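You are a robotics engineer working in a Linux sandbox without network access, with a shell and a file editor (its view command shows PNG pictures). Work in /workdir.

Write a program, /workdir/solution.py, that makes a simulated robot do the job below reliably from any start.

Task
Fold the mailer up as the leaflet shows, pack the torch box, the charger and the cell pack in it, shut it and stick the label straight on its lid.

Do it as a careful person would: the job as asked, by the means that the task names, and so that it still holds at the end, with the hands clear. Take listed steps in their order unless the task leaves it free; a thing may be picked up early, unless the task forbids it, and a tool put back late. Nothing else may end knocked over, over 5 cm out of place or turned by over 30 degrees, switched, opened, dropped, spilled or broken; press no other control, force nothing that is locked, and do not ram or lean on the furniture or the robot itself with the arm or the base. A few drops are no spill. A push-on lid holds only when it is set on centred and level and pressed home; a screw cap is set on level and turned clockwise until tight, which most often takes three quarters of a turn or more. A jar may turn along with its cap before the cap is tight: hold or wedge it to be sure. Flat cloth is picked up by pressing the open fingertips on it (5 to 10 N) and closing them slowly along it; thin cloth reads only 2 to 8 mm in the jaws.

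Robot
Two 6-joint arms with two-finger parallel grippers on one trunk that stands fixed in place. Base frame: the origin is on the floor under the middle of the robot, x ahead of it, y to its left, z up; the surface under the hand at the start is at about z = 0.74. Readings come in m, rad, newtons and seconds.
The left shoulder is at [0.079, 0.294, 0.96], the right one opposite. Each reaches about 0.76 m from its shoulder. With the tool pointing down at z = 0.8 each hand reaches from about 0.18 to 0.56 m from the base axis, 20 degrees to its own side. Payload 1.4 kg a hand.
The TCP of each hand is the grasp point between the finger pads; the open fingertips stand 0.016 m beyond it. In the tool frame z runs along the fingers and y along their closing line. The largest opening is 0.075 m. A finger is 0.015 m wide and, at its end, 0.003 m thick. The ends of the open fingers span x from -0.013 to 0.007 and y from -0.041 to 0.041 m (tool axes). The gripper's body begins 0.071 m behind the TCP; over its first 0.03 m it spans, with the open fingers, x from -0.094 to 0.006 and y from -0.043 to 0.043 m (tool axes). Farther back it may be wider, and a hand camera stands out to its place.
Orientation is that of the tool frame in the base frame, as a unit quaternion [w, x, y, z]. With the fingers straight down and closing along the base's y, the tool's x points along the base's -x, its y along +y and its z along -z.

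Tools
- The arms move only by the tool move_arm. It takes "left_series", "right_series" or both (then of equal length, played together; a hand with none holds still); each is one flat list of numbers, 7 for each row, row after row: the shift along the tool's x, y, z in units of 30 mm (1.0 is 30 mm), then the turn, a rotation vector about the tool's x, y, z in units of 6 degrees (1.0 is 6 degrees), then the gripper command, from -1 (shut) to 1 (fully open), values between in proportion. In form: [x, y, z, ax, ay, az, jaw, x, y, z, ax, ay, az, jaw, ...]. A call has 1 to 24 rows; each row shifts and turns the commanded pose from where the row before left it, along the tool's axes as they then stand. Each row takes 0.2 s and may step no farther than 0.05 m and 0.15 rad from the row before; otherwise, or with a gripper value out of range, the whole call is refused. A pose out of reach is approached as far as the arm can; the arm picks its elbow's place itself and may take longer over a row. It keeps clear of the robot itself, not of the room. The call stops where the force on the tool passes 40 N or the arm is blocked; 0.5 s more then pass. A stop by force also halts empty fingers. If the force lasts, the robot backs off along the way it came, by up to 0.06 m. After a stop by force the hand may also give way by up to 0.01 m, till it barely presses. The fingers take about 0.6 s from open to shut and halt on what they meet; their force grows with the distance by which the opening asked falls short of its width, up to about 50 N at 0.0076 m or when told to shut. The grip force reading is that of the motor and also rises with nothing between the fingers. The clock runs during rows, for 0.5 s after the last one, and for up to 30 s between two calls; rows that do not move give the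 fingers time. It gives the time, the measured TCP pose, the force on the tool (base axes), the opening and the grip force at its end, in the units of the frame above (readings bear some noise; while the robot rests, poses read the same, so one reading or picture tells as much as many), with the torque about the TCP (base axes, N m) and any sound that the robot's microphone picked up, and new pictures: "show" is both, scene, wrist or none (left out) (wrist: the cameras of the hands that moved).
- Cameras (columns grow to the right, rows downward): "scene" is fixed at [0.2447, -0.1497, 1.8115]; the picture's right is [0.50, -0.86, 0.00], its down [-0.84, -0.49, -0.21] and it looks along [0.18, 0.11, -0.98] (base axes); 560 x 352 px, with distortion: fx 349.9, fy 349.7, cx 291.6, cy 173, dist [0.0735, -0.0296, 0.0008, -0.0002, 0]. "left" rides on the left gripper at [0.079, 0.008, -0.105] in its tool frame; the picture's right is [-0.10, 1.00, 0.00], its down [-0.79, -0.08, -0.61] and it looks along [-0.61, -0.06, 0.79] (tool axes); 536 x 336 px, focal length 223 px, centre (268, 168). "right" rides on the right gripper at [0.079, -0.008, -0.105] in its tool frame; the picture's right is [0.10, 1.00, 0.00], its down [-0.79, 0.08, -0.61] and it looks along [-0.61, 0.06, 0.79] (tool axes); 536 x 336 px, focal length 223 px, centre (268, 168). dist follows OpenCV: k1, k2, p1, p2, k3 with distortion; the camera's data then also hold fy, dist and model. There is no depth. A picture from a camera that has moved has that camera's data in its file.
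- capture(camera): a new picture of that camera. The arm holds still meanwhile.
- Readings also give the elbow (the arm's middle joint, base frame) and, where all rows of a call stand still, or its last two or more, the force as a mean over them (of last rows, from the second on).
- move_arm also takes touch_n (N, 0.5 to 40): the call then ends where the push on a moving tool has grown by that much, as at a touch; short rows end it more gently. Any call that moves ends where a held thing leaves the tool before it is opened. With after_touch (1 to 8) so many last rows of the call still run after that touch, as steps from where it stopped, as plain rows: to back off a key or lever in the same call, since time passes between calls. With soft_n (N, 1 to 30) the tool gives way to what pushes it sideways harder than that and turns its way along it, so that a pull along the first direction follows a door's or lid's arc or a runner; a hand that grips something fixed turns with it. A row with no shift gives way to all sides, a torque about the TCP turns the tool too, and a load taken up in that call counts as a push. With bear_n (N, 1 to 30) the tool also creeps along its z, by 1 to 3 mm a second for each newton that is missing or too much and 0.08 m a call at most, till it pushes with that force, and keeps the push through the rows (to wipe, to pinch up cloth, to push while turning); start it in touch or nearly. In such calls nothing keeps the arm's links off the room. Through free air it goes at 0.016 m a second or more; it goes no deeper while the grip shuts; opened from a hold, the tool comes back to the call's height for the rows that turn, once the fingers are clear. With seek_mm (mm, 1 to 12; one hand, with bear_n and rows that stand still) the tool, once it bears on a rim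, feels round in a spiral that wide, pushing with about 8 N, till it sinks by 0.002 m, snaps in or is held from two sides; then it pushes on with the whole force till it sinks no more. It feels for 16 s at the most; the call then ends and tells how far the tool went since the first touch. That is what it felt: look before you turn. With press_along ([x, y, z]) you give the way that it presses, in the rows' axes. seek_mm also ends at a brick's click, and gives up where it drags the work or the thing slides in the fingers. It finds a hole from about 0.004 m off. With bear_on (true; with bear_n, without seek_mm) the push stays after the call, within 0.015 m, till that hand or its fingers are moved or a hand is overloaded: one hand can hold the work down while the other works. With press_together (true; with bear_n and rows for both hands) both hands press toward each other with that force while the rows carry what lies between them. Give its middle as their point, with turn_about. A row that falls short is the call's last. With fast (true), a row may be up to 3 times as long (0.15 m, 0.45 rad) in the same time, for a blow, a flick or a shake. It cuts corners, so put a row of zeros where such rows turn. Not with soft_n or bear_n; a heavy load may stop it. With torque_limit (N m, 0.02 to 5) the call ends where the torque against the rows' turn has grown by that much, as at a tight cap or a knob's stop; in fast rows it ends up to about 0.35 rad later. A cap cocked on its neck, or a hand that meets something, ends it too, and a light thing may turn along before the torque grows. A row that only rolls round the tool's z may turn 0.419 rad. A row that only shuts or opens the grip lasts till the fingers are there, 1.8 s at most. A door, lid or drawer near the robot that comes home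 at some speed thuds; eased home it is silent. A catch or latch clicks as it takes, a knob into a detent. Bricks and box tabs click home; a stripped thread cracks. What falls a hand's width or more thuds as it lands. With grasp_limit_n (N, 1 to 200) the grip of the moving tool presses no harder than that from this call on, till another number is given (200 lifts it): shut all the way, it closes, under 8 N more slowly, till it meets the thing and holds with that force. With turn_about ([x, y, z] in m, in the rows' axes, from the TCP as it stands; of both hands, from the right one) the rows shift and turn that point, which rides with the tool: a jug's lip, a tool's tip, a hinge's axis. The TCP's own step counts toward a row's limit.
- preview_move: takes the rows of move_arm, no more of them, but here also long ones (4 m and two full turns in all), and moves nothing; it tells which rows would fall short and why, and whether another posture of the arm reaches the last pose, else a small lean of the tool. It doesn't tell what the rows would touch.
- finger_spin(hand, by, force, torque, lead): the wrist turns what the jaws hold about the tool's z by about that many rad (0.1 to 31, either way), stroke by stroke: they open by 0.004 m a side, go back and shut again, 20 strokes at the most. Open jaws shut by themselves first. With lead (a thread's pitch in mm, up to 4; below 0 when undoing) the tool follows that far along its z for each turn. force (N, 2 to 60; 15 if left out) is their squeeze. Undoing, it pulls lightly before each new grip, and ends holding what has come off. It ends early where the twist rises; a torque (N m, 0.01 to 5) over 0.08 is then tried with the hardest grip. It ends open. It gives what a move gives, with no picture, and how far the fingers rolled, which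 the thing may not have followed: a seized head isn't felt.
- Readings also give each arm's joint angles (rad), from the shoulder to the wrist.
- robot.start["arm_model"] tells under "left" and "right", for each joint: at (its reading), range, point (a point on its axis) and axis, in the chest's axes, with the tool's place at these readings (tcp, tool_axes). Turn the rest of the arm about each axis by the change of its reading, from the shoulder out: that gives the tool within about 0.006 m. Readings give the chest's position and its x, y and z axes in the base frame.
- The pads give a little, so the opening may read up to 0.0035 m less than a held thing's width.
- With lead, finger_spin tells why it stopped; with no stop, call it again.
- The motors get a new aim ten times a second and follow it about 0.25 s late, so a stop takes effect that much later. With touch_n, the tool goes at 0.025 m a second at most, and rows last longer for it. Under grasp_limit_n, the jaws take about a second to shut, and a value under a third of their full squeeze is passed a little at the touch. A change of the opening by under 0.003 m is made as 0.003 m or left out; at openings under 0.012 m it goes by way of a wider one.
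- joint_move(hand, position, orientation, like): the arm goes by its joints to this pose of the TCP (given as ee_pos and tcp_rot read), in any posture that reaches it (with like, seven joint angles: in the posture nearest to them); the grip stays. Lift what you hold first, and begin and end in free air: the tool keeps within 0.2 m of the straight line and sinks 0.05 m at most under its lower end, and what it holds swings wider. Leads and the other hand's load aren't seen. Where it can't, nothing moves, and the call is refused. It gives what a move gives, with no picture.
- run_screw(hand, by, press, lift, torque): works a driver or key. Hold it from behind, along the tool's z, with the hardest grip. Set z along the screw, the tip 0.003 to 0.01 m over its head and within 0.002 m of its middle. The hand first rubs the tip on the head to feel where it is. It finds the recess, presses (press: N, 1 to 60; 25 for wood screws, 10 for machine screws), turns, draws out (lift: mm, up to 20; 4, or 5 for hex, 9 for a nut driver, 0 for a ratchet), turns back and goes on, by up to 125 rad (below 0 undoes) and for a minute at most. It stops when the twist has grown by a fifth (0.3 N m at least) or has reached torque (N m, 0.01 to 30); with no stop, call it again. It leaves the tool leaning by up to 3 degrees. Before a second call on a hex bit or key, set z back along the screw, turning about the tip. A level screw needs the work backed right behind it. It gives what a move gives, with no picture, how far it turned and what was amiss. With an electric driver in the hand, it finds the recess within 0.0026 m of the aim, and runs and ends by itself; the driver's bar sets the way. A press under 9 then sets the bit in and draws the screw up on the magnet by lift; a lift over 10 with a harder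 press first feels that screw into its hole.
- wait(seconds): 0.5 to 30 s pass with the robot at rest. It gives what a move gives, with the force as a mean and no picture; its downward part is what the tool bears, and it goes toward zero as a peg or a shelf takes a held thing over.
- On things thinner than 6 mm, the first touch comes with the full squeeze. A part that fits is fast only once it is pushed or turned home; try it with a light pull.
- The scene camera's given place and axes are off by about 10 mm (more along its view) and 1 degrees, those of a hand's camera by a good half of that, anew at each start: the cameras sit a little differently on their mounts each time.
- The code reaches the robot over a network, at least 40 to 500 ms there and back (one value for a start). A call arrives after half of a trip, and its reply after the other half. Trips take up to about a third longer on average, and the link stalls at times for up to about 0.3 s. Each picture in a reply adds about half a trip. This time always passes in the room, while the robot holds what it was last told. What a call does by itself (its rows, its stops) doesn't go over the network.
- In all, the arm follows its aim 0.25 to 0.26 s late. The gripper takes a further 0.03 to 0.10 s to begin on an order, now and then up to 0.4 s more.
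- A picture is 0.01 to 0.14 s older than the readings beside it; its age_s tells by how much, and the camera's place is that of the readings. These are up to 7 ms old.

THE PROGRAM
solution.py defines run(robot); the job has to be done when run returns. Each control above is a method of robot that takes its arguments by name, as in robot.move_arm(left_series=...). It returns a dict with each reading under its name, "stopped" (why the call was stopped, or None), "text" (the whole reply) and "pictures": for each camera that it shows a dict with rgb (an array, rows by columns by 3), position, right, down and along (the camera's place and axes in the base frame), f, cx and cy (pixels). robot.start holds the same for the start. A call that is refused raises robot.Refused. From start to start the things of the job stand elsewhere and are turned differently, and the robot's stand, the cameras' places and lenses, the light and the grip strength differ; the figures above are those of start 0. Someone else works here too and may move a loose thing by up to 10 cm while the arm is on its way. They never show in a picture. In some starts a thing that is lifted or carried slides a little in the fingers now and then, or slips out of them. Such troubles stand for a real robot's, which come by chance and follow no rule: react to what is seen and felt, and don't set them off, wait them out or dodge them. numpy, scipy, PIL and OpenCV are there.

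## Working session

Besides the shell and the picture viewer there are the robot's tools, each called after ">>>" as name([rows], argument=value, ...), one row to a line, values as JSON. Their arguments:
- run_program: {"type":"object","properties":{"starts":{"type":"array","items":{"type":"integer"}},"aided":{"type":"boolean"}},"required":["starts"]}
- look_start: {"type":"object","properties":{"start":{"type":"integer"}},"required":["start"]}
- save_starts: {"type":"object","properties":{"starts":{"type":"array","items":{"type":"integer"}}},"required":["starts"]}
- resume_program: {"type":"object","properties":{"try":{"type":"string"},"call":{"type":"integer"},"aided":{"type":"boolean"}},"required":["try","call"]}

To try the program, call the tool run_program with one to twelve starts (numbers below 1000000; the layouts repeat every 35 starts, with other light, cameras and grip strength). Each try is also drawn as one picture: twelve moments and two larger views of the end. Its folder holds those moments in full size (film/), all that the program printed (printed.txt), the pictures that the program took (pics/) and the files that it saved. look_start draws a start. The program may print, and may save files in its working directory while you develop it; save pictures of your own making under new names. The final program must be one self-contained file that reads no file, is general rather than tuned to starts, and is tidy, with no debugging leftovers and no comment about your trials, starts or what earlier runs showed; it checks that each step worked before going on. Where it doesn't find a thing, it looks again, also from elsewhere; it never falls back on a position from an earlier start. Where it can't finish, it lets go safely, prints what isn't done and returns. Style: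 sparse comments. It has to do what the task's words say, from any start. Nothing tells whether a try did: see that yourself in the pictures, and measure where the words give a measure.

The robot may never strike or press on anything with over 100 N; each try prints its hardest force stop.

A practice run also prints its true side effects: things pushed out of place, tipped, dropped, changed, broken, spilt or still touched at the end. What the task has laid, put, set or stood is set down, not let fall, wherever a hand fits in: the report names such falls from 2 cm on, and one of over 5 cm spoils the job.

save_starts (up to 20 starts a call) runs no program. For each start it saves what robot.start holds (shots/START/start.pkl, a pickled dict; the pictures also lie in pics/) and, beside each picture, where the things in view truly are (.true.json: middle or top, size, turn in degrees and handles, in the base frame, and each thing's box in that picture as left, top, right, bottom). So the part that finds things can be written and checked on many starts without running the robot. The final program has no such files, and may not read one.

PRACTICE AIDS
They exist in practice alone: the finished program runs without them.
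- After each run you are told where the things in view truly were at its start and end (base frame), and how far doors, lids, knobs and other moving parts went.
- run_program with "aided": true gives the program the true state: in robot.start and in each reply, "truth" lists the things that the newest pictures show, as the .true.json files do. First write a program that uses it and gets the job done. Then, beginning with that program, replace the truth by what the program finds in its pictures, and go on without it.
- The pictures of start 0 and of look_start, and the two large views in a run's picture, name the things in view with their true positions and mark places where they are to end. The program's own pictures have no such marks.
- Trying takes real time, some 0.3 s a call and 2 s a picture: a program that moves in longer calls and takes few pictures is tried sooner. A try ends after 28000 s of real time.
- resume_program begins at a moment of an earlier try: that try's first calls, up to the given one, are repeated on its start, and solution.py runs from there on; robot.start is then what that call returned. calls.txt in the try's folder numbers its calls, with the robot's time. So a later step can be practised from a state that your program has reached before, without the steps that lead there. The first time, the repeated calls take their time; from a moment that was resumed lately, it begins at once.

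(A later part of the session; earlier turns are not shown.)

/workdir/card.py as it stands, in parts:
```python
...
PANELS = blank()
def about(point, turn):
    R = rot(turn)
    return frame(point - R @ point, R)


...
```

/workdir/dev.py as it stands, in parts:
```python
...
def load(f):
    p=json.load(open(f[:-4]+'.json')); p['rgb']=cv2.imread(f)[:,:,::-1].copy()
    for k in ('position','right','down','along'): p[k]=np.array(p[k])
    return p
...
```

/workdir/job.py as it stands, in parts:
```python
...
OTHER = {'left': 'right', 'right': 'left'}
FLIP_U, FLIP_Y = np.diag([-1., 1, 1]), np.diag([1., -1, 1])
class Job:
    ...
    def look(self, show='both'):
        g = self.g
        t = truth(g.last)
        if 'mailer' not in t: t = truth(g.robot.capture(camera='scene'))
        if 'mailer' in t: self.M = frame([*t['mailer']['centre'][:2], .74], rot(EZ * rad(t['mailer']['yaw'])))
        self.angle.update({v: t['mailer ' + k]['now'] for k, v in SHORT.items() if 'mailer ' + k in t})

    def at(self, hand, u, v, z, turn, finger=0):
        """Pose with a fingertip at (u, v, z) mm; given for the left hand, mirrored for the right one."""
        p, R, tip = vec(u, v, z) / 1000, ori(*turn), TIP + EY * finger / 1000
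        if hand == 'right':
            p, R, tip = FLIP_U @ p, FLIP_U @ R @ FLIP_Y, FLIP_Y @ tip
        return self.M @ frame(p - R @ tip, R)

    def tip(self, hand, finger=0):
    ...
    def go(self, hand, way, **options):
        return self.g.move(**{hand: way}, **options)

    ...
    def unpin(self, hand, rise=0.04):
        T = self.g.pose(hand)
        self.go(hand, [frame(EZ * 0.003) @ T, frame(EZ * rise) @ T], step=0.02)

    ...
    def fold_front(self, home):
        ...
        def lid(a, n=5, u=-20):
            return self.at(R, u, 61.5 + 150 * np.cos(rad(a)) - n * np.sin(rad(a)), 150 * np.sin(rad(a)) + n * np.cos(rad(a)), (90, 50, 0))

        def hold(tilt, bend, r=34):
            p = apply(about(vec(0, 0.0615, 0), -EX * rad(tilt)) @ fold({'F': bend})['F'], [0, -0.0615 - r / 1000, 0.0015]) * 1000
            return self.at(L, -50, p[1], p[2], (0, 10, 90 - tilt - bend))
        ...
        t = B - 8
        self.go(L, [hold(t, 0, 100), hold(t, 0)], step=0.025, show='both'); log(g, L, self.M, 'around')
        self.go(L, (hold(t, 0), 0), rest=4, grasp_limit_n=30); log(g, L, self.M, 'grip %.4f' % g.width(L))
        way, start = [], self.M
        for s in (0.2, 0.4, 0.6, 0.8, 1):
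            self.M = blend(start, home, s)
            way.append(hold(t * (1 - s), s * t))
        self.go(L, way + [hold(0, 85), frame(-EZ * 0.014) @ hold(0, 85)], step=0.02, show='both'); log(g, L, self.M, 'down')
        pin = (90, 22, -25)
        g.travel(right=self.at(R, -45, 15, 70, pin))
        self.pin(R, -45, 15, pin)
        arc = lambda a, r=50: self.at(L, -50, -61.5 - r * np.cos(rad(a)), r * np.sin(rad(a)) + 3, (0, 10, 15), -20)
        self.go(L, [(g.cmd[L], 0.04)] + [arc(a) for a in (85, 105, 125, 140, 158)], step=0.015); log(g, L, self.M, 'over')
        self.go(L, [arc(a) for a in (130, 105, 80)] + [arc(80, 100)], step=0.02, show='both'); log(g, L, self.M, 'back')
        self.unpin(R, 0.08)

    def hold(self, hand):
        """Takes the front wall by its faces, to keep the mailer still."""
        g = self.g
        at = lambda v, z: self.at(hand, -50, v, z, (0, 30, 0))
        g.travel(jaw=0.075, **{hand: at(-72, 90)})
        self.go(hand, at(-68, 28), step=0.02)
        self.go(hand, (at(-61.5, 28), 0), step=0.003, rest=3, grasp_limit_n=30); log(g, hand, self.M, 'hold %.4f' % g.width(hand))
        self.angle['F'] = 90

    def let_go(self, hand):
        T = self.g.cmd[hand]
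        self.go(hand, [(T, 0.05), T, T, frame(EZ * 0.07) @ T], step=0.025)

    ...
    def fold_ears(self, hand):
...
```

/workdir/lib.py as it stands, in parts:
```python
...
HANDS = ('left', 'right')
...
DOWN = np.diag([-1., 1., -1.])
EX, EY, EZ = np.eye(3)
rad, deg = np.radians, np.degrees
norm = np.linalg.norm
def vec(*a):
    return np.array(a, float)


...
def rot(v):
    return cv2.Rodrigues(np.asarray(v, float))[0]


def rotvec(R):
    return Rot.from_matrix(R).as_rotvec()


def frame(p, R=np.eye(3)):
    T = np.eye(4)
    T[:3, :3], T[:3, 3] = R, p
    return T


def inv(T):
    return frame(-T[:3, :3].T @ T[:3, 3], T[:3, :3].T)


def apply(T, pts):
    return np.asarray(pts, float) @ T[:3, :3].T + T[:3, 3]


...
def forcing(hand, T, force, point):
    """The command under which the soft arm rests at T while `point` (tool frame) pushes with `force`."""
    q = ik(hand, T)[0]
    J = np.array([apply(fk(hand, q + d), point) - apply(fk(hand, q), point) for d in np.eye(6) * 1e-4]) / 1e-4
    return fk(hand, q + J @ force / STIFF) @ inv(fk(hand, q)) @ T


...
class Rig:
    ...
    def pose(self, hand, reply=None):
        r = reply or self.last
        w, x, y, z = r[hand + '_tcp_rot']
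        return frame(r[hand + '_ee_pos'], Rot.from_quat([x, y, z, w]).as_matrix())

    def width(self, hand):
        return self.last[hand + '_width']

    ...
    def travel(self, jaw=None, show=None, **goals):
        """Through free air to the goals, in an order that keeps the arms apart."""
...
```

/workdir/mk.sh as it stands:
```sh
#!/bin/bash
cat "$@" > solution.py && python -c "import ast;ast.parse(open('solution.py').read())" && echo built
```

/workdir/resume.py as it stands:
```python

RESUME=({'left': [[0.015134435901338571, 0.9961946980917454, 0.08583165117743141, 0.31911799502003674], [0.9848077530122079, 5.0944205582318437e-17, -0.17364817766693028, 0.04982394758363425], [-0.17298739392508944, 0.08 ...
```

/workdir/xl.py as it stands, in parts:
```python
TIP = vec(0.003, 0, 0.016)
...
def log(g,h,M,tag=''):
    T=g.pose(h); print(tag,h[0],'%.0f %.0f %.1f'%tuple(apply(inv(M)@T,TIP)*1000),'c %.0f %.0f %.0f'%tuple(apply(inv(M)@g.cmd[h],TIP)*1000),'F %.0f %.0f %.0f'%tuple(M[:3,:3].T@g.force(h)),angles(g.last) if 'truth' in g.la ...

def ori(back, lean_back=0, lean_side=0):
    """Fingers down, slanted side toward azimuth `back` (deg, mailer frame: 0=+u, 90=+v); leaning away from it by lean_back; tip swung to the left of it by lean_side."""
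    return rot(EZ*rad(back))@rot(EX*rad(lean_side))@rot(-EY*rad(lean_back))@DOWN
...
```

>>> run_program(starts=[1,9,16], aided=true)

```text
start 1: the program ran to its end; ended at 83 s after 42 calls; force stops 0; side effects: none; picture: runs/046_start1/film.png
truly, at the start (base frame, m): mailer middle [0.411, 0.055, 0.741], turned -83.0 degrees; torch box middle [0.312, 0.351, 0.753], turned 141.0 degrees; mailer inside top [0.415, 0.055, 0.743], turned -83.0 degrees; charger middle [0.607, 0.314, 0.751], turned 164.0 degrees; cell pack middle [0.317, -0.252, 0.752], turned -79.0 degrees; label middle [0.479, -0.366, 0.815], turned -77.0 degrees; mailer right front ear middle [0.334, -0.078, 0.741], turned to -0.0 degrees (shut 90.0, open 0.0); mailer right wall top middle [0.43, -0.109, 0.741], turned to 0.0 degrees (shut 90.0, open 0.0); mailer right inner wall middle [0.434, -0.143, 0.741], turned to 0.0 degrees (shut 90.0, open 0.0); mailer right outer wall middle [0.426, -0.075, 0.741], turned to 0.0 degrees (shut 90.0, open 0.0); mailer left front ear middle [0.306, 0.166, 0.741], turned to -0.0 degrees (shut 90.0, open 0.0); mailer front wall middle [0.319, 0.044, 0.741], turned to 0.0 degrees (shut 90.0, open 0.0); mailer left outer wall middle [0.396, 0.184, 0.741], turned to 0.0 degrees (shut 90.0, open 0.0); mailer left wall top middle [0.392, 0.218, 0.741], turned to 0.0 degrees (shut 90.0, open 0.0); mailer left inner wall middle [0.388, 0.252, 0.741], turned to 0.0 degrees (shut 90.0, open 0.0); mailer right back ear middle [0.517, -0.056, 0.741], turned to 0.0 degrees (shut 90.0, open 0.0)
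truly, at the end (base frame, m): mailer middle [0.411, 0.055, 0.741], turned -83.0 degrees; torch box middle [0.312, 0.351, 0.753], turned 141.0 degrees; mailer inside top [0.415, 0.055, 0.743], turned -83.0 degrees; charger middle [0.607, 0.314, 0.751], turned 164.0 degrees; cell pack middle [0.317, -0.252, 0.752], turned -79.0 degrees; label middle [0.479, -0.366, 0.815], turned -77.0 degrees; mailer right inner wall middle [0.434, -0.143, 0.741], turned to 0.0 degrees (shut 90.0, open 0.0); mailer left back ear middle [0.488, 0.187, 0.741], turned to 0.0 degrees (shut 90.0, open 0.0); mailer left lid wing middle [0.583, 0.186, 0.741], turned to 0.0 degrees (shut 90.0, open 0.0); mailer right wall top middle [0.43, -0.109, 0.741], turned to 0.0 degrees (shut 90.0, open 0.0); label feeder middle [0.514, -0.358, 0.777], turned -77.0 degrees; mailer left inner wall middle [0.388, 0.252, 0.741], turned to 0.0 degrees (shut 90.0, open 0.0); mailer right front ear middle [0.334, -0.078, 0.741], turned to -0.0 degrees (shut 90.0, open 0.0); mailer left wall top middle [0.392, 0.218, 0.741], turned to 0.0 degrees (shut 90.0, open 0.0); mailer left outer wall middle [0.396, 0.184, 0.741], turned to 0.0 degrees (shut 90.0, open 0.0); mailer right outer wall middle [0.426, -0.075, 0.741], turned to 0.0 degrees (shut 90.0, open 0.0)
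truly, parts that move: mailer right front ear turns from 90 (shut) to 0 (open) degrees: -0 at the start, -0 to -0 on the way, -0 at the end; mailer right wall top turns from 90 (shut) to 0 (open) degrees: 0 at the start, 0 to 0 on the way, 0 at the end; mailer right inner wall turns from 90 (shut) to 0 (open) degrees: 0 at the start, 0 to 0 on the way, 0 at the end; mailer right outer wall turns from 90 (shut) to 0 (open) degrees: 0 at the start, 0 to 0 on the way, 0 at the end; mailer left front ear turns from 90 (shut) to 0 (open) degrees: -0 at the start, -0 to -0 on the way, -0 at the end; mailer front wall turns from 90 (shut) to 0 (open) degrees: 0 at the start, 0 to 0 on the way, 0 at the end; mailer left outer wall turns from 90 (shut) to 0 (open) degrees: 0 at the start, 0 to 0 on the way, 0 at the end; mailer left wall top turns from 90 (shut) to 0 (open) degrees: 0 at the start, 0 to 0 on the way, 0 at the end

start 9: the program ran to its end; ended at 73 s after 42 calls; force stops 0; side effects: none; picture: runs/046_start9/film.png
truly, at the start (base frame, m): mailer middle [0.335, 0.061, 0.741], turned -92.0 degrees; torch box middle [0.37, 0.479, 0.753], turned -96.0 degrees; mailer inside top [0.339, 0.061, 0.743], turned -92.0 degrees; charger middle [0.268, 0.321, 0.751], turned -28.0 degrees; cell pack middle [0.323, -0.251, 0.752], turned -175.0 degrees; label middle [0.483, -0.166, 0.815], turned -111.0 degrees; mailer right front ear middle [0.24, -0.059, 0.741], turned to -0.0 degrees (shut 90.0, open 0.0); mailer right outer wall middle [0.331, -0.069, 0.741], turned to 0.0 degrees (shut 90.0, open 0.0); mailer right wall top middle [0.33, -0.104, 0.741], turned to 0.0 degrees (shut 90.0, open 0.0); mailer right inner wall middle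 [0.329, -0.138, 0.741], turned to 0.0 degrees (shut 90.0, open 0.0); mailer front wall middle [0.242, 0.063, 0.741], turned to 0.0 degrees (shut 90.0, open 0.0); mailer right back ear middle [0.423, -0.064, 0.741], turned to 0.0 degrees (shut 90.0, open 0.0); mailer left wall top middle [0.339, 0.225, 0.741], turned to 0.0 degrees (shut 90.0, open 0.0); mailer left inner wall middle [0.34, 0.26, 0.741], turned to 0.0 degrees (shut 90.0, open 0.0); mailer left outer wall middle [0.338, 0.191, 0.741], turned to 0.0 degrees (shut 90.0, open 0.0); mailer back wall middle [0.428, 0.058, 0.741], turned to -0.0 degrees (shut 90.0, open 0.0)
truly, at the end (base frame, m): mailer middle [0.335, 0.061, 0.741], turned -92.0 degrees; torch box middle [0.37, 0.479, 0.753], turned -96.0 degrees; mailer inside top [0.339, 0.061, 0.743], turned -92.0 degrees; charger middle [0.268, 0.321, 0.751], turned -28.0 degrees; cell pack middle [0.323, -0.251, 0.752], turned -175.0 degrees; label middle [0.483, -0.166, 0.815], turned -111.0 degrees; mailer right inner wall middle [0.329, -0.138, 0.741], turned to 0.0 degrees (shut 90.0, open 0.0); mailer right wall top middle [0.33, -0.104, 0.741], turned to 0.0 degrees (shut 90.0, open 0.0); label feeder middle [0.516, -0.179, 0.777], turned -111.0 degrees; mailer left lid wing middle [0.523, 0.166, 0.741], turned to 0.0 degrees (shut 90.0, open 0.0); mailer left back ear middle [0.43, 0.181, 0.741], turned to 0.0 degrees (shut 90.0, open 0.0); mailer right outer wall middle [0.331, -0.069, 0.741], turned to 0.0 degrees (shut 90.0, open 0.0); mailer right back ear middle [0.423, -0.064, 0.741], turned to 0.0 degrees (shut 90.0, open 0.0); mailer left inner wall middle [0.34, 0.26, 0.741], turned to 0.0 degrees (shut 90.0, open 0.0); mailer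 left wall top middle [0.339, 0.225, 0.741], turned to 0.0 degrees (shut 90.0, open 0.0); mailer right front ear middle [0.24, -0.059, 0.741], turned to -0.0 degrees (shut 90.0, open 0.0)
truly, parts that move: mailer right front ear turns from 90 (shut) to 0 (open) degrees: -0 at the start, -0 to -0 on the way, -0 at the end; mailer right outer wall turns from 90 (shut) to 0 (open) degrees: 0 at the start, 0 to 0 on the way, 0 at the end; mailer right wall top turns from 90 (shut) to 0 (open) degrees: 0 at the start, 0 to 0 on the way, 0 at the end; mailer right inner wall turns from 90 (shut) to 0 (open) degrees: 0 at the start, 0 to 0 on the way, 0 at the end; mailer front wall turns from 90 (shut) to 0 (open) degrees: 0 at the start, 0 to 0 on the way, 0 at the end; mailer right back ear turns from 90 (shut) to 0 (open) degrees: 0 at the start, 0 to 0 on the way, 0 at the end; mailer left wall top turns from 90 (shut) to 0 (open) degrees: 0 at the start, 0 to 0 on the way, 0 at the end; mailer left inner wall turns from 90 (shut) to 0 (open) degrees: 0 at the start, 0 to 0 on the way, 0 at the end

start 16: the program ran to its end; ended at 78 s after 42 calls; force stops 0; side effects: none; picture: runs/046_start16/film.png
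truly, at the start (base frame, m): mailer middle [0.432, -0.056, 0.741], turned -93.0 degrees; torch box middle [0.324, 0.273, 0.753], turned -104.0 degrees; mailer inside top [0.436, -0.057, 0.743], turned -93.0 degrees; charger middle [0.564, 0.192, 0.751], turned -156.0 degrees; cell pack middle [0.305, -0.296, 0.752], turned 119.0 degrees; label middle [0.512, -0.317, 0.815], turned -92.0 degrees; mailer right front ear middle [0.333, -0.173, 0.741], turned to -0.0 degrees (shut 90.0, open 0.0); mailer right wall top middle [0.422, -0.221, 0.741], turned to 0.0 degrees (shut 90.0, open 0.0); mailer right outer wall middle [0.424, -0.186, 0.741], turned to 0.0 degrees (shut 90.0, open 0.0); mailer right inner wall middle [0.42, -0.255, 0.741], turned to 0.0 degrees (shut 90.0, open 0.0); mailer left front ear middle [0.348, 0.071, 0.741], turned to -0.0 degrees (shut 90.0, open 0.0); mailer front wall middle [0.339, -0.051, 0.741], turned to 0.0 degrees (shut 90.0, open 0.0); mailer left wall top middle [0.442, 0.108, 0.741], turned to 0.0 degrees (shut 90.0, open 0.0); mailer left outer wall middle [0.44, 0.074, 0.741], turned to 0.0 degrees (shut 90.0, open 0.0); mailer right back ear middle [0.516, -0.184, 0.741], turned to 0.0 degrees (shut 90.0, open 0.0); mailer left inner wall middle [0.444, 0.143, 0.741], turned to 0.0 degrees (shut 90.0, open 0.0)
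truly, at the end (base frame, m): mailer middle [0.432, -0.056, 0.741], turned -93.0 degrees; torch box middle [0.324, 0.273, 0.753], turned -104.0 degrees; mailer inside top [0.436, -0.057, 0.743], turned -93.0 degrees; charger middle [0.564, 0.192, 0.751], turned -156.0 degrees; cell pack middle [0.305, -0.296, 0.752], turned 119.0 degrees; label middle [0.512, -0.317, 0.815], turned -92.0 degrees; mailer right inner wall middle [0.42, -0.255, 0.741], turned to 0.0 degrees (shut 90.0, open 0.0); mailer right wall top middle [0.422, -0.221, 0.741], turned to 0.0 degrees (shut 90.0, open 0.0); mailer right front ear middle [0.333, -0.173, 0.741], turned to -0.0 degrees (shut 90.0, open 0.0); mailer right outer wall middle [0.424, -0.186, 0.741], turned to 0.0 degrees (shut 90.0, open 0.0); mailer right back ear middle [0.516, -0.184, 0.741], turned to 0.0 degrees (shut 90.0, open 0.0); label feeder middle [0.548, -0.318, 0.777], turned -92.0 degrees; mailer left inner wall middle [0.444, 0.143, 0.741], turned to 0.0 degrees (shut 90.0, open 0.0); mailer front wall middle [0.339, -0.051, 0.741], turned to 0.0 degrees (shut 90.0, open 0.0); mailer left wall top middle [0.442, 0.108, 0.741], turned to 0.0 degrees (shut 90.0, open 0.0); mailer left back ear middle [0.531, 0.06, 0.741], turned to 0.0 degrees (shut 90.0, open 0.0)
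truly, parts that move: mailer right front ear turns from 90 (shut) to 0 (open) degrees: -0 at the start, -0 to -0 on the way, -0 at the end; mailer right wall top turns from 90 (shut) to 0 (open) degrees: 0 at the start, 0 to 0 on the way, 0 at the end; mailer right outer wall turns from 90 (shut) to 0 (open) degrees: 0 at the start, 0 to 0 on the way, 0 at the end; mailer right inner wall turns from 90 (shut) to 0 (open) degrees: 0 at the start, 0 to 0 on the way, 0 at the end; mailer left front ear turns from 90 (shut) to 0 (open) degrees: -0 at the start, -0 to -0 on the way, -0 at the end; mailer front wall turns from 90 (shut) to 0 (open) degrees: 0 at the start, 0 to 0 on the way, 0 at the end; mailer left wall top turns from 90 (shut) to 0 (open) degrees: 0 at the start, 0 to 0 on the way, 0 at the end; mailer left outer wall turns from 90 (shut) to 0 (open) degrees: 0 at the start, 0 to 0 on the way, 0 at the end
```

```bash
cd /workdir && cat > /tmp/s.py <<'E'
import pickle,numpy as np,matplotlib; matplotlib.use('Agg'); import matplotlib.pyplot as plt
np.set_printoptions(precision=1,suppress=True,linewidth=170)
fig,ax=plt.subplots(2,6,figsize=(16,6))
for s,c in zip((1,9,16),'rgb'):
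    D=pickle.load(open(f'runs/046_start{s}/fric.pkl','rb'))
    for i,h in enumerate(('left','right')):
        q0,qc,q1,q2=[np.array([d[h][k] for d in D]) for k in range(4)]
        e=(qc-q1)*1000; m=(q1-q0)*1000
        out=[]
        for j in range(6):
            ax[i,j].plot(np.arcsinh(m[:,j]/10),e[:,j],c+'.')
            p,n=e[m[:,j]>8,j],e[m[:,j]<-8,j]
            out.append('%5.1f/%5.1f(%.1f)'%((np.median(p)-np.median(n))/2,(np.median(p)+np.median(n))/2,(p.std()+n.std())/2))
        print(s,h[0],' '.join(out),'settle',np.abs(q2-q1)[::6].mean(0)*1000)
plt.tight_layout(); plt.savefig('v/a.png',dpi=80)
E
python - < /tmp/s.py
```

```text
Traceback (most recent call last):
  File "<stdin>", line 1, in <module>
ModuleNotFoundError: No module named 'matplotlib'
```

View /workdir/v/a.png

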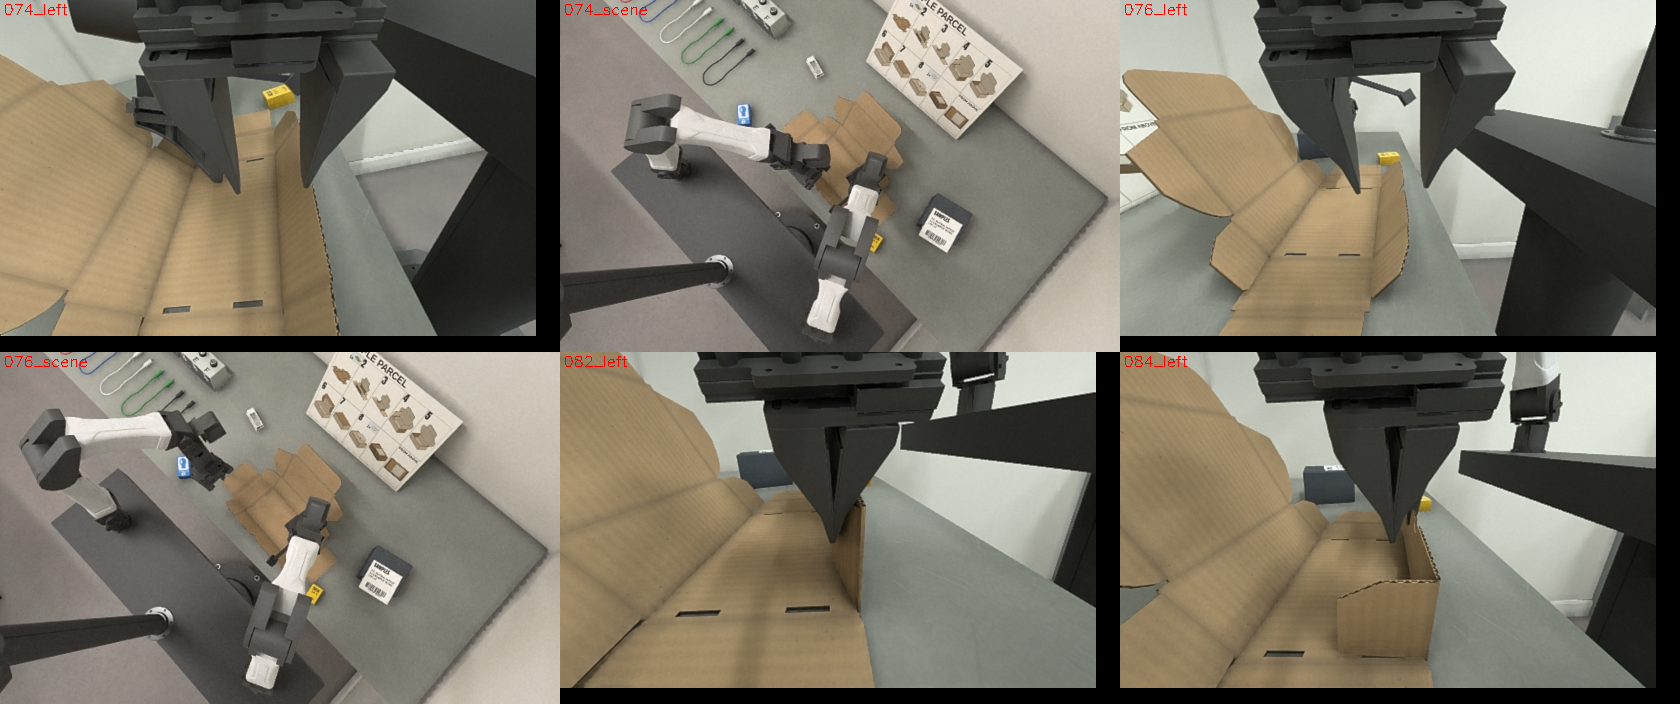

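```bash
cd /workdir && cat > /tmp/s.py <<'E'
import pickle,numpy as np
np.set_printoptions(precision=1,suppress=True,linewidth=170)
for s in (1,9,16):
    D=pickle.load(open(f'runs/046_start{s}/fric.pkl','rb'))
    for i,h in enumerate(('left','right')):
        q0,qc,q1,q2=[np.array([d[h][k] for d in D]) for k in range(4)]
        e=(qc-q1)*1000; m=(q1-q0)*1000
        out=[]
        for j in range(6):
            p,n=e[m[:,j]>8,j],e[m[:,j]<-8,j]
            out.append('%5.1f/%5.1f(%.1f)'%((np.median(p)-np.median(n))/2,(np.median(p)+np.median(n))/2,(p.std()+n.std())/2))
        print(s,h[0],' '.join(out),'settle',np.abs(q2-q1)[::6].mean(0)*1000)
k=np.argsort(m[:,1]); print(np.c_[m[k,1],e[k,1]].T.round())
k=np.argsort(m[:,2]); print(np.c_[m[k,2],e[k,2]].T.round())
E
python - < /tmp/s.py
```

```text
1 l   1.6/ -0.9(2.4)   5.9/  0.4(3.4)   0.8/ -5.0(3.5)   3.5/  2.5(3.9)   3.9/  0.0(2.6)   2.4/ -1.4(3.2) settle [0.7 1.1 1.  1.4 1.8 1.6]
1 r   2.0/ -0.1(2.4)   5.5/  0.5(3.5)   2.8/  0.4(3.9)   5.5/ -0.6(3.6)   5.6/  1.2(3.1)   2.9/ -1.3(2.5) settle [0.6 1.2 1.7 1.5 2.  1.3]
9 l   1.8/  0.4(2.0)   3.6/ -0.8(3.2)   3.5/ -1.1(4.1)   3.4/  0.3(4.0)   3.9/  0.9(2.3)   3.3/ -1.4(3.0) settle [0.5 0.8 0.9 1.1 0.7 0.7]
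9 r   2.5/  0.9(2.2)   4.5/ -0.0(2.2)   3.3/ -0.4(3.2)   4.7/  0.6(3.7)   4.0/ -1.1(3.5)   2.5/ -1.1(2.7) settle [1.  0.4 0.8 1.  0.5 0.8]
16 l   2.5/  0.3(1.5)   5.4/  1.1(3.1)   2.8/ -4.9(3.7)   4.9/  2.4(3.1)   5.0/  0.2(2.7)   3.4/ -1.3(2.4) settle [0.9 1.4 1.4 1.2 1.2 1.2]
16 r   2.3/ -1.0(1.8)   4.9/ -0.2(2.1)   3.2/ -0.7(2.8)   3.6/ -0.9(3.7)   4.3/  1.1(3.7)   2.4/ -0.0(3.3) settle [0.5 1.3 1.4 1.2 1.8 0.8]
[[-512. -446. -217. -122.  -63.  -50.  -42.  -30.  -26.  -19.  -13.  -11.  -11.   -9.   -7.   -6.   -6.    2.    2.    6.    7.    7.    8.    9.   14.   14.   15.
    18.   21.   26.   76.   81.  160.  260.  302.  569.]
 [  -2.   -2.   -5.   -7.   -7.   -6.   -6.   -4.   -5.   -3.   -7.   -4.   -5.   -7.   -5.   -6.   -1.   -1.   -4.    1.    6.    2.   -2.    5.    8.    1.    3.
     4.    5.    5.    6.    5.    7.    3.   11.    2.]]
[[-768. -344. -233.  -44.  -37.  -27.  -26.  -25.  -24.  -23.  -23.  -15.  -12.   -5.   -5.   -4.   -4.   -3.    5.    6.   12.   15.   21.   23.   23.   30.   31.
    34.   41.   67.   79.  111.  139.  247.  285.  667.]
 [  -3.  -13.   -3.   -3.   -1.   -4.   -9.   -6.   -6.    0.    0.   -6.   -8.    0.   -3.    4.   -1.   -3.   -2.   -4.   -1.    4.    3.    3.    3.    4.   -0.
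    -1.    5.    2.    2.    1.    7.    5.    2.    3.]]
```

```bash
cd /workdir
python - <<'E'
s=open('job.py').read()
s=s.replace('''    def at(self, hand, u, v, z, turn, finger=0):
        """Pose with a fingertip at (u, v, z) mm; given for the left hand, mirrored for the right one."""
        p, R, tip = vec(u, v, z) / 1000, ori(*turn), TIP + EY * finger / 1000
        if hand == 'right':
            p, R, tip = FLIP_U @ p, FLIP_U @ R @ FLIP_Y, FLIP_Y @ tip
        return self.M @ frame(p - R @ tip, R)
''','''    def at(self, hand, u, v, z, turn, finger=0, push=(0, 0, 0)):
        """Command for a fingertip at (u, v, z) mm that pushes with `push`; given for the left hand, mirrored for the right."""
        p, R, tip, push = vec(u, v, z) / 1000, ori(*turn), TIP + EY * finger / 1000, vec(*push)
        if hand == 'right':
            p, R, tip, push = FLIP_U @ p, FLIP_U @ R @ FLIP_Y, FLIP_Y @ tip, FLIP_U @ push
        return forcing(hand, self.M @ frame(p - R @ tip, R), self.M[:3, :3] @ push, tip)

    def settle(self, hand, T, tries=2, within=0.002):
        """Corrects the command until the measured pose is T."""
        g = self.g
        for _ in range(tries):
            D = inv(g.pose(hand)) @ T
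            if norm(D[:3, 3]) > within or norm(rotvec(D[:3, :3])) > 0.02:
                self.go(hand, g.cmd[hand] @ D, step=0.01)

    def adopt(self, hand, T):
        """The held mailer is where the hand has got to, instead of T."""
        D = self.g.pose(hand) @ inv(T)
        p, turn = apply(D, T[:3, 3]), rotvec(D[:3, :3])[2]
        self.M = frame((p - T[:3, 3]) * [1, 1, 0]) @ about(T[:3, 3], EZ * turn) @ self.M
''')
a=s.index("        pin = (90, 22, -25)\n"); b=s.index("    def hold(self")
s=s[:a]+'''        self.adopt(L, hold(0, 85))
        self.press_front()

    def press_front(self):
        g, L, R = self.g, 'left', 'right'
        pin = (90, 18, -25)
        g.travel(right=self.at(R, -40, 15, 70, pin))
        self.pin(R, -40, 15, pin)

        def arc(a, r=47, force=4.5):
            s, c = np.sin(rad(a)), np.cos(rad(a))
            return self.at(L, -45, -61.5 - r * c, r * s + 2, (0, 10, 10), -15, (0, force * s, force * c))
        self.go(L, [(arc(88, 36, 3), 0.03)] + [arc(a) for a in (90, 105, 120, 135, 148)], step=0.015, rest=1); log(g, L, self.M, 'over')
        self.go(L, [arc(120, 50, 0), (arc(85, 55, 0), 0.05), arc(80, 100, 0)], step=0.02, show='both'); log(g, L, self.M, 'back')
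        self.unpin(R, 0.08)

'''+s[b:]
s=s.replace("""step=0.003, rest=3, grasp_limit_n=30); log(g, hand, self.M, 'hold %.4f' % g.width(hand))
""","""step=0.003, rest=8, grasp_limit_n=30); log(g, hand, self.M, 'hold %.4f' % g.width(hand))
        self.go(hand, at(-61.5, 33))
        self.settle(hand, at(-61.5, 33)); log(g, hand, self.M, 'held')
""")
s+='''
    def nudge_back(self, hand):
        """Pushes the back wall upright again, from behind the lid."""
        arc = lambda a, u=-65: self.at(hand, u, 61.5 + 110 * np.cos(rad(a)), 110 * np.sin(rad(a)) + 3, (90, 20, -55))
        a = self.angle['B'] - 15
        self.go(hand, [self.at(hand, -200, 60, 110, (70, 25, -40)), arc(a, -175), arc(a)], step=0.03)
        self.go(hand, [arc(a + 25), arc(95)], step=0.015); log(self.g, hand, self.M, 'nudge')
        self.go(hand, [arc(62), arc(62, -185), self.at(hand, -200, 60, 110, (70, 25, -40))], step=0.03, show='both'); log(self.g, hand, self.M, 'nudged')
        self.angle['B'] = 74
'''
open('job.py','w').write(s)
E
cat > m2.py <<'E'

def run(robot):
    j=Job(robot); g=j.g; L,R=HANDS; self=j
    j.look(); j.M=frame([.400,-.001,.74],rot(EZ*rad(-89)))
    j.go(L,frame(-EZ*.014)@g.cmd[L],step=.007); log(g,L,j.M,'low')
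    j.press_front()
    for h in (L,R):
        g.travel(**{h:j.at(h,-180,-60,130,(0,30,0))},show='both')
        j.look(); j.M=frame([.39,0,.74],rot(EZ*rad(-90))) if 0 else j.M
        j.hold(OTHER[h]); j.look(); j.angle['F']=90; j.fold_ears(h)
        if h==R: j.look(); j.nudge_back(h)
        j.let_go(OTHER[h])
    g.travel(left=frame([.3,.3,.95],DOWN),right=frame([.3,-.3,.95],DOWN),show='both'); log(g,'left',j.M,'end')
E
./mk.sh lib.py card.py xl.py job.py m2.py resume.py; python dry.py .398 0 -89
```

```text
built
calls 36
```

>>> resume_program(try="043_start1", call=44, aided=true)

```text
start 1: the program ran to its end; ended at 227 s after 40 calls; force stops 0; side effects: none; picture: runs/047_start1/film.png
truly, at the start (base frame, m): mailer middle [0.411, 0.055, 0.741], turned -83.0 degrees; torch box middle [0.312, 0.351, 0.753], turned 141.0 degrees; mailer inside top [0.415, 0.055, 0.743], turned -83.0 degrees; charger middle [0.607, 0.314, 0.751], turned 164.0 degrees; cell pack middle [0.317, -0.252, 0.752], turned -79.0 degrees; label middle [0.479, -0.366, 0.815], turned -77.0 degrees; mailer right front ear middle [0.334, -0.078, 0.741], turned to -0.0 degrees (shut 90.0, open 0.0); mailer right wall top middle [0.43, -0.109, 0.741], turned to 0.0 degrees (shut 90.0, open 0.0); mailer right inner wall middle [0.434, -0.143, 0.741], turned to 0.0 degrees (shut 90.0, open 0.0); mailer right outer wall middle [0.426, -0.075, 0.741], turned to 0.0 degrees (shut 90.0, open 0.0); mailer left front ear middle [0.306, 0.166, 0.741], turned to -0.0 degrees (shut 90.0, open 0.0); mailer front wall middle [0.319, 0.044, 0.741], turned to 0.0 degrees (shut 90.0, open 0.0); mailer left outer wall middle [0.396, 0.184, 0.741], turned to 0.0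 degrees (shut 90.0, open 0.0); mailer left wall top middle [0.392, 0.218, 0.741], turned to 0.0 degrees (shut 90.0, open 0.0); mailer left inner wall middle [0.388, 0.252, 0.741], turned to 0.0 degrees (shut 90.0, open 0.0); mailer right back ear middle [0.517, -0.056, 0.741], turned to 0.0 degrees (shut 90.0, open 0.0)
truly, at the end (base frame, m): mailer middle [0.429, 0.002, 0.741], turned -95.0 degrees; torch box middle [0.312, 0.351, 0.753], turned 141.0 degrees; mailer inside top [0.433, 0.002, 0.743], turned -95.0 degrees; charger middle [0.607, 0.314, 0.751], turned 164.0 degrees; cell pack middle [0.316, -0.254, 0.752], turned -82.0 degrees; label middle [0.482, -0.361, 0.815], turned -80.0 degrees; mailer right inner wall middle [0.413, -0.197, 0.742], turned to -0.0 degrees (shut 90.0, open 0.0); mailer left front ear middle [0.383, 0.103, 0.782], turned to 84.6 degrees (shut 90.0, open 0.0); mailer left inner wall middle [0.445, 0.2, 0.743], turned to 0.1 degrees (shut 90.0, open 0.0); mailer right wall top middle [0.416, -0.162, 0.742], turned to 0.1 degrees (shut 90.0, open 0.0); mailer right front ear middle [0.368, -0.088, 0.782], turned to 90.5 degrees (shut 90.0, open 0.0); mailer left wall top middle [0.442, 0.166, 0.742], turned to 0.2 degrees (shut 90.0, open 0.0); label feeder middle [0.517, -0.355, 0.777], turned -80.0 degrees; mailer right outer wall middle [0.418, -0.128, 0.742], turned to 0.0 degrees (shut 90.0, open 0.0); mailer left outer wall middle [0.439, 0.132, 0.742], turned to 0.6 degrees (shut 90.0, open 0.0); mailer right lid wing middle [0.527, -0.117, 0.856], turned to 0.8 degrees (shut 90.0, open 0.0)
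truly, parts that move: mailer right front ear turns from 90 (shut) to 0 (open) degrees: -0 at the start, -0 to 167.5 on the way, 90.5 at the end; mailer right wall top turns from 90 (shut) to 0 (open) degrees: 0 at the start, 0 to 0.2 on the way, 0.1 at the end; mailer right inner wall turns from 90 (shut) to 0 (open) degrees: 0 at the start, 0 to 0 on the way, -0 at the end; mailer right outer wall turns from 90 (shut) to 0 (open) degrees: 0 at the start, 0 to 0.5 on the way, 0 at the end; mailer left front ear turns from 90 (shut) to 0 (open) degrees: -0 at the start, -0 to 167.3 on the way, 84.6 at the end; mailer front wall turns from 90 (shut) to 0 (open) degrees: 0 at the start, 0 to 116 on the way, 58.6 at the end; mailer left outer wall turns from 90 (shut) to 0 (open) degrees: 0 at the start, 0 to 1.3 on the way, 0.6 at the end; mailer left wall top turns from 90 (shut) to 0 (open) degrees: 0 at the start, 0 to 0.3 on the way, 0.2 at the end
low l -46 -63 34.4 c -52 -79 21 F 0 0 3 Lo=1 F=84 B=56 eRF=1 eLB=10 wL=14 |400 -1 741 y-89 t0
pin r 42 13 5.4 c 101 -57 -55 F -1 2 16 Lo=1 F=85 B=56 eRF=1 eRB=1 |400 -1 741 y-89 t0
over l -48 -17 34.5 c -46 2 25 F -0 -3 5 F=116 B=56 eRF=1 eLB=10 eRB=1 |409 0 741 y-94 t0
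back l -45 -63 103.4 c -45 -64 103 F 0 1 -2 F=59 B=56 lid=8 eRF=1 eRB=1 |409 0 741 y-94 t0
hold 0.0026 r 44 -53 38.0 c 50 -61 28 F -0 -1 1 F=91 B=56 eRF=1 |419 -1 742 y-95 t0
held r 47 -59 37.8 c 61 -74 22 F -0 0 2 F=92 B=56 eRF=1 |413 -3 742 y-95 t0
F l -64 -44 35.5 c -58 -68 31 F -2 6 -0 F=93 eLF=167 eRF=1 eLB=10 |414 -8 741 y-94 t0
F off l -69 -31 79.7 c -71 -32 82 F 0 1 0 F=93 eLF=128 eRF=1 eLB=10 |414 -8 741 y-95 t0
B l -59 74 19.1 c -57 75 16 F -2 -6 3 F=92 B=47 eLF=117 eRF=1 eLB=172 wL=12 |416 -12 741 y-98 t0
B off l -113 20 91.6 c -116 16 92 F 0 1 -1 F=92 eLF=116 eLB=90 wL=12 |416 -12 741 y-97 t0
   ! right hand : row 1 (row 1: the arm can't take that pose from this posture; short by 0.0 m and 0.07 rad)
hold 0.0117 l -43 -50 39.4 c -50 -62 28 F 2 2 0 F=72 B=52 eLF=89 eRF=1 eLB=90 |446 -17 741 y-98 t0
held l -44 -51 41.7 c -68 -92 16 F 1 2 4 F=89 B=52 eLF=89 eRF=1 eLB=90 |436 -13 741 y-97 t0
F r 71 -59 22.8 c 58 -68 32 F 1 5 2 F=90 eLF=89 eRF=168 eLB=90 |428 -13 741 y-99 t0
F off r 81 -47 64.4 c 71 -32 82 F -1 1 -1 F=90 eLF=89 eRF=113 eLB=90 |428 -12 741 y-99 t0
B r 69 63 15.6 c 57 76 15 F 5 -9 10 F=91 B=39 eLF=89 eRF=91 eRB=156 |432 -1 741 y-93 t0
B off r 125 5 77.9 c 116 18 93 F -2 3 -1 F=92 eLF=89 eRF=91 eLB=90 eRB=83 |430 -2 741 y-94 t0
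nudge r 92 42 76.6 c 65 52 113 F 3 4 -4 Lo=1 F=92 eLF=89 eRF=90 eLB=90 eRB=83 wR=11 |429 1 744 y-94 t1
nudged r 209 47 96.7 c 200 60 110 F 0 4 -0 Lo=1 F=92 B=65 eLF=89 eLB=90 eRB=83 wR=1 |428 2 742 y-94 t0
end l -290 -150 193.0 c -292 -154 194 F -1 -2 -2 Lo=1 eLF=85 eRF=90 wR=1 |429 2 741 y-95 t0
```

```bash
cd /workdir
cat > /tmp/s.py <<'E'
import json,glob,numpy as np,cv2
from lib import *
exec(open('card.py').read())
img=np.full((5*300,7*330,3),255,np.uint8)
for s in range(35):
    T={}
    for f in glob.glob(f'shots/{s}/**/*.true.json',recursive=True):
        d=json.load(open(f)); d=d['things'] if isinstance(d,dict) else d
        for t in d: T[t['name']]=t
    o=vec(s%7*330+185,s//7*300+330)
    P=lambda p:np.int32(o+np.c_[-np.array(p)[:,1],-np.array(p)[:,0]]*330)
    def rect(c,yaw,a,b): return apply(frame([c[0],c[1],0],rot(EZ*rad(yaw))),[[-a/2,-b/2,0],[a/2,-b/2,0],[a/2,b/2,0],[-a/2,b/2,0]])
    if 'mailer' in T:
        M=frame(T['mailer']['centre'],rot(EZ*rad(T['mailer']['yaw'])))
        for k,p in PANELS.items(): cv2.fillPoly(img,[P(apply(M,p[3]))],(120,170,210) if k!='floor' else (90,130,170))
    M=frame([.385,.05,0],rot(EZ*rad(-90)))
    for k,p in PANELS.items(): cv2.polylines(img,[P(apply(M,p[3]))],True,(0,150,0),1)
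    for n,c in (('torch box',(255,100,0)),('charger',(150,150,150)),('cell pack',(0,200,255))):
        if n in T: cv2.fillPoly(img,[P(rect(T[n]['centre'],T[n]['yaw'],*T[n]['size'][:2]))],c)
    if 'label' in T:
        t=T['label']; c=vec(*t['centre'])+rot(EZ*rad(t['yaw']))@vec(0,.0355,0)
        cv2.fillPoly(img,[P(rect(c,t['yaw'],.12,.118))],(40,40,40)); cv2.polylines(img,[P(rect(t['centre'],t['yaw'],.095,.095))],True,(0,0,255),1)
    for n,t in T.items():
        if not any(k in n for k in ('mailer','label','torch','charger','cell pack')) and 'size' in t and 'centre' in t:
            cv2.polylines(img,[P(rect(t['centre'],t.get('yaw',0),*t['size'][:2]))],True,(200,0,200),1)
    cv2.putText(img,str(s),tuple(np.int32(o+[100,-50])),0,.7,(0,0,0),2); cv2.rectangle(img,(s%7*330,s//7*300),(s%7*330+330,s//7*300+300),(0,0,0),1)
cv2.imwrite('v/a.png',cv2.resize(img,None,fx=.8,fy=.8,interpolation=cv2.INTER_AREA))
print(list(T))
E
python - < /tmp/s.py
```

```text
['mailer', 'torch box', 'mailer inside', 'charger', 'cell pack', 'label', 'mailer right front ear', 'mailer front wall', 'mailer right outer wall', 'mailer right wall top', 'mailer left wall top', 'mailer left inner wall', 'mailer right inner wall', 'mailer left front ear', 'mailer left outer wall', 'mailer left back ear']
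```

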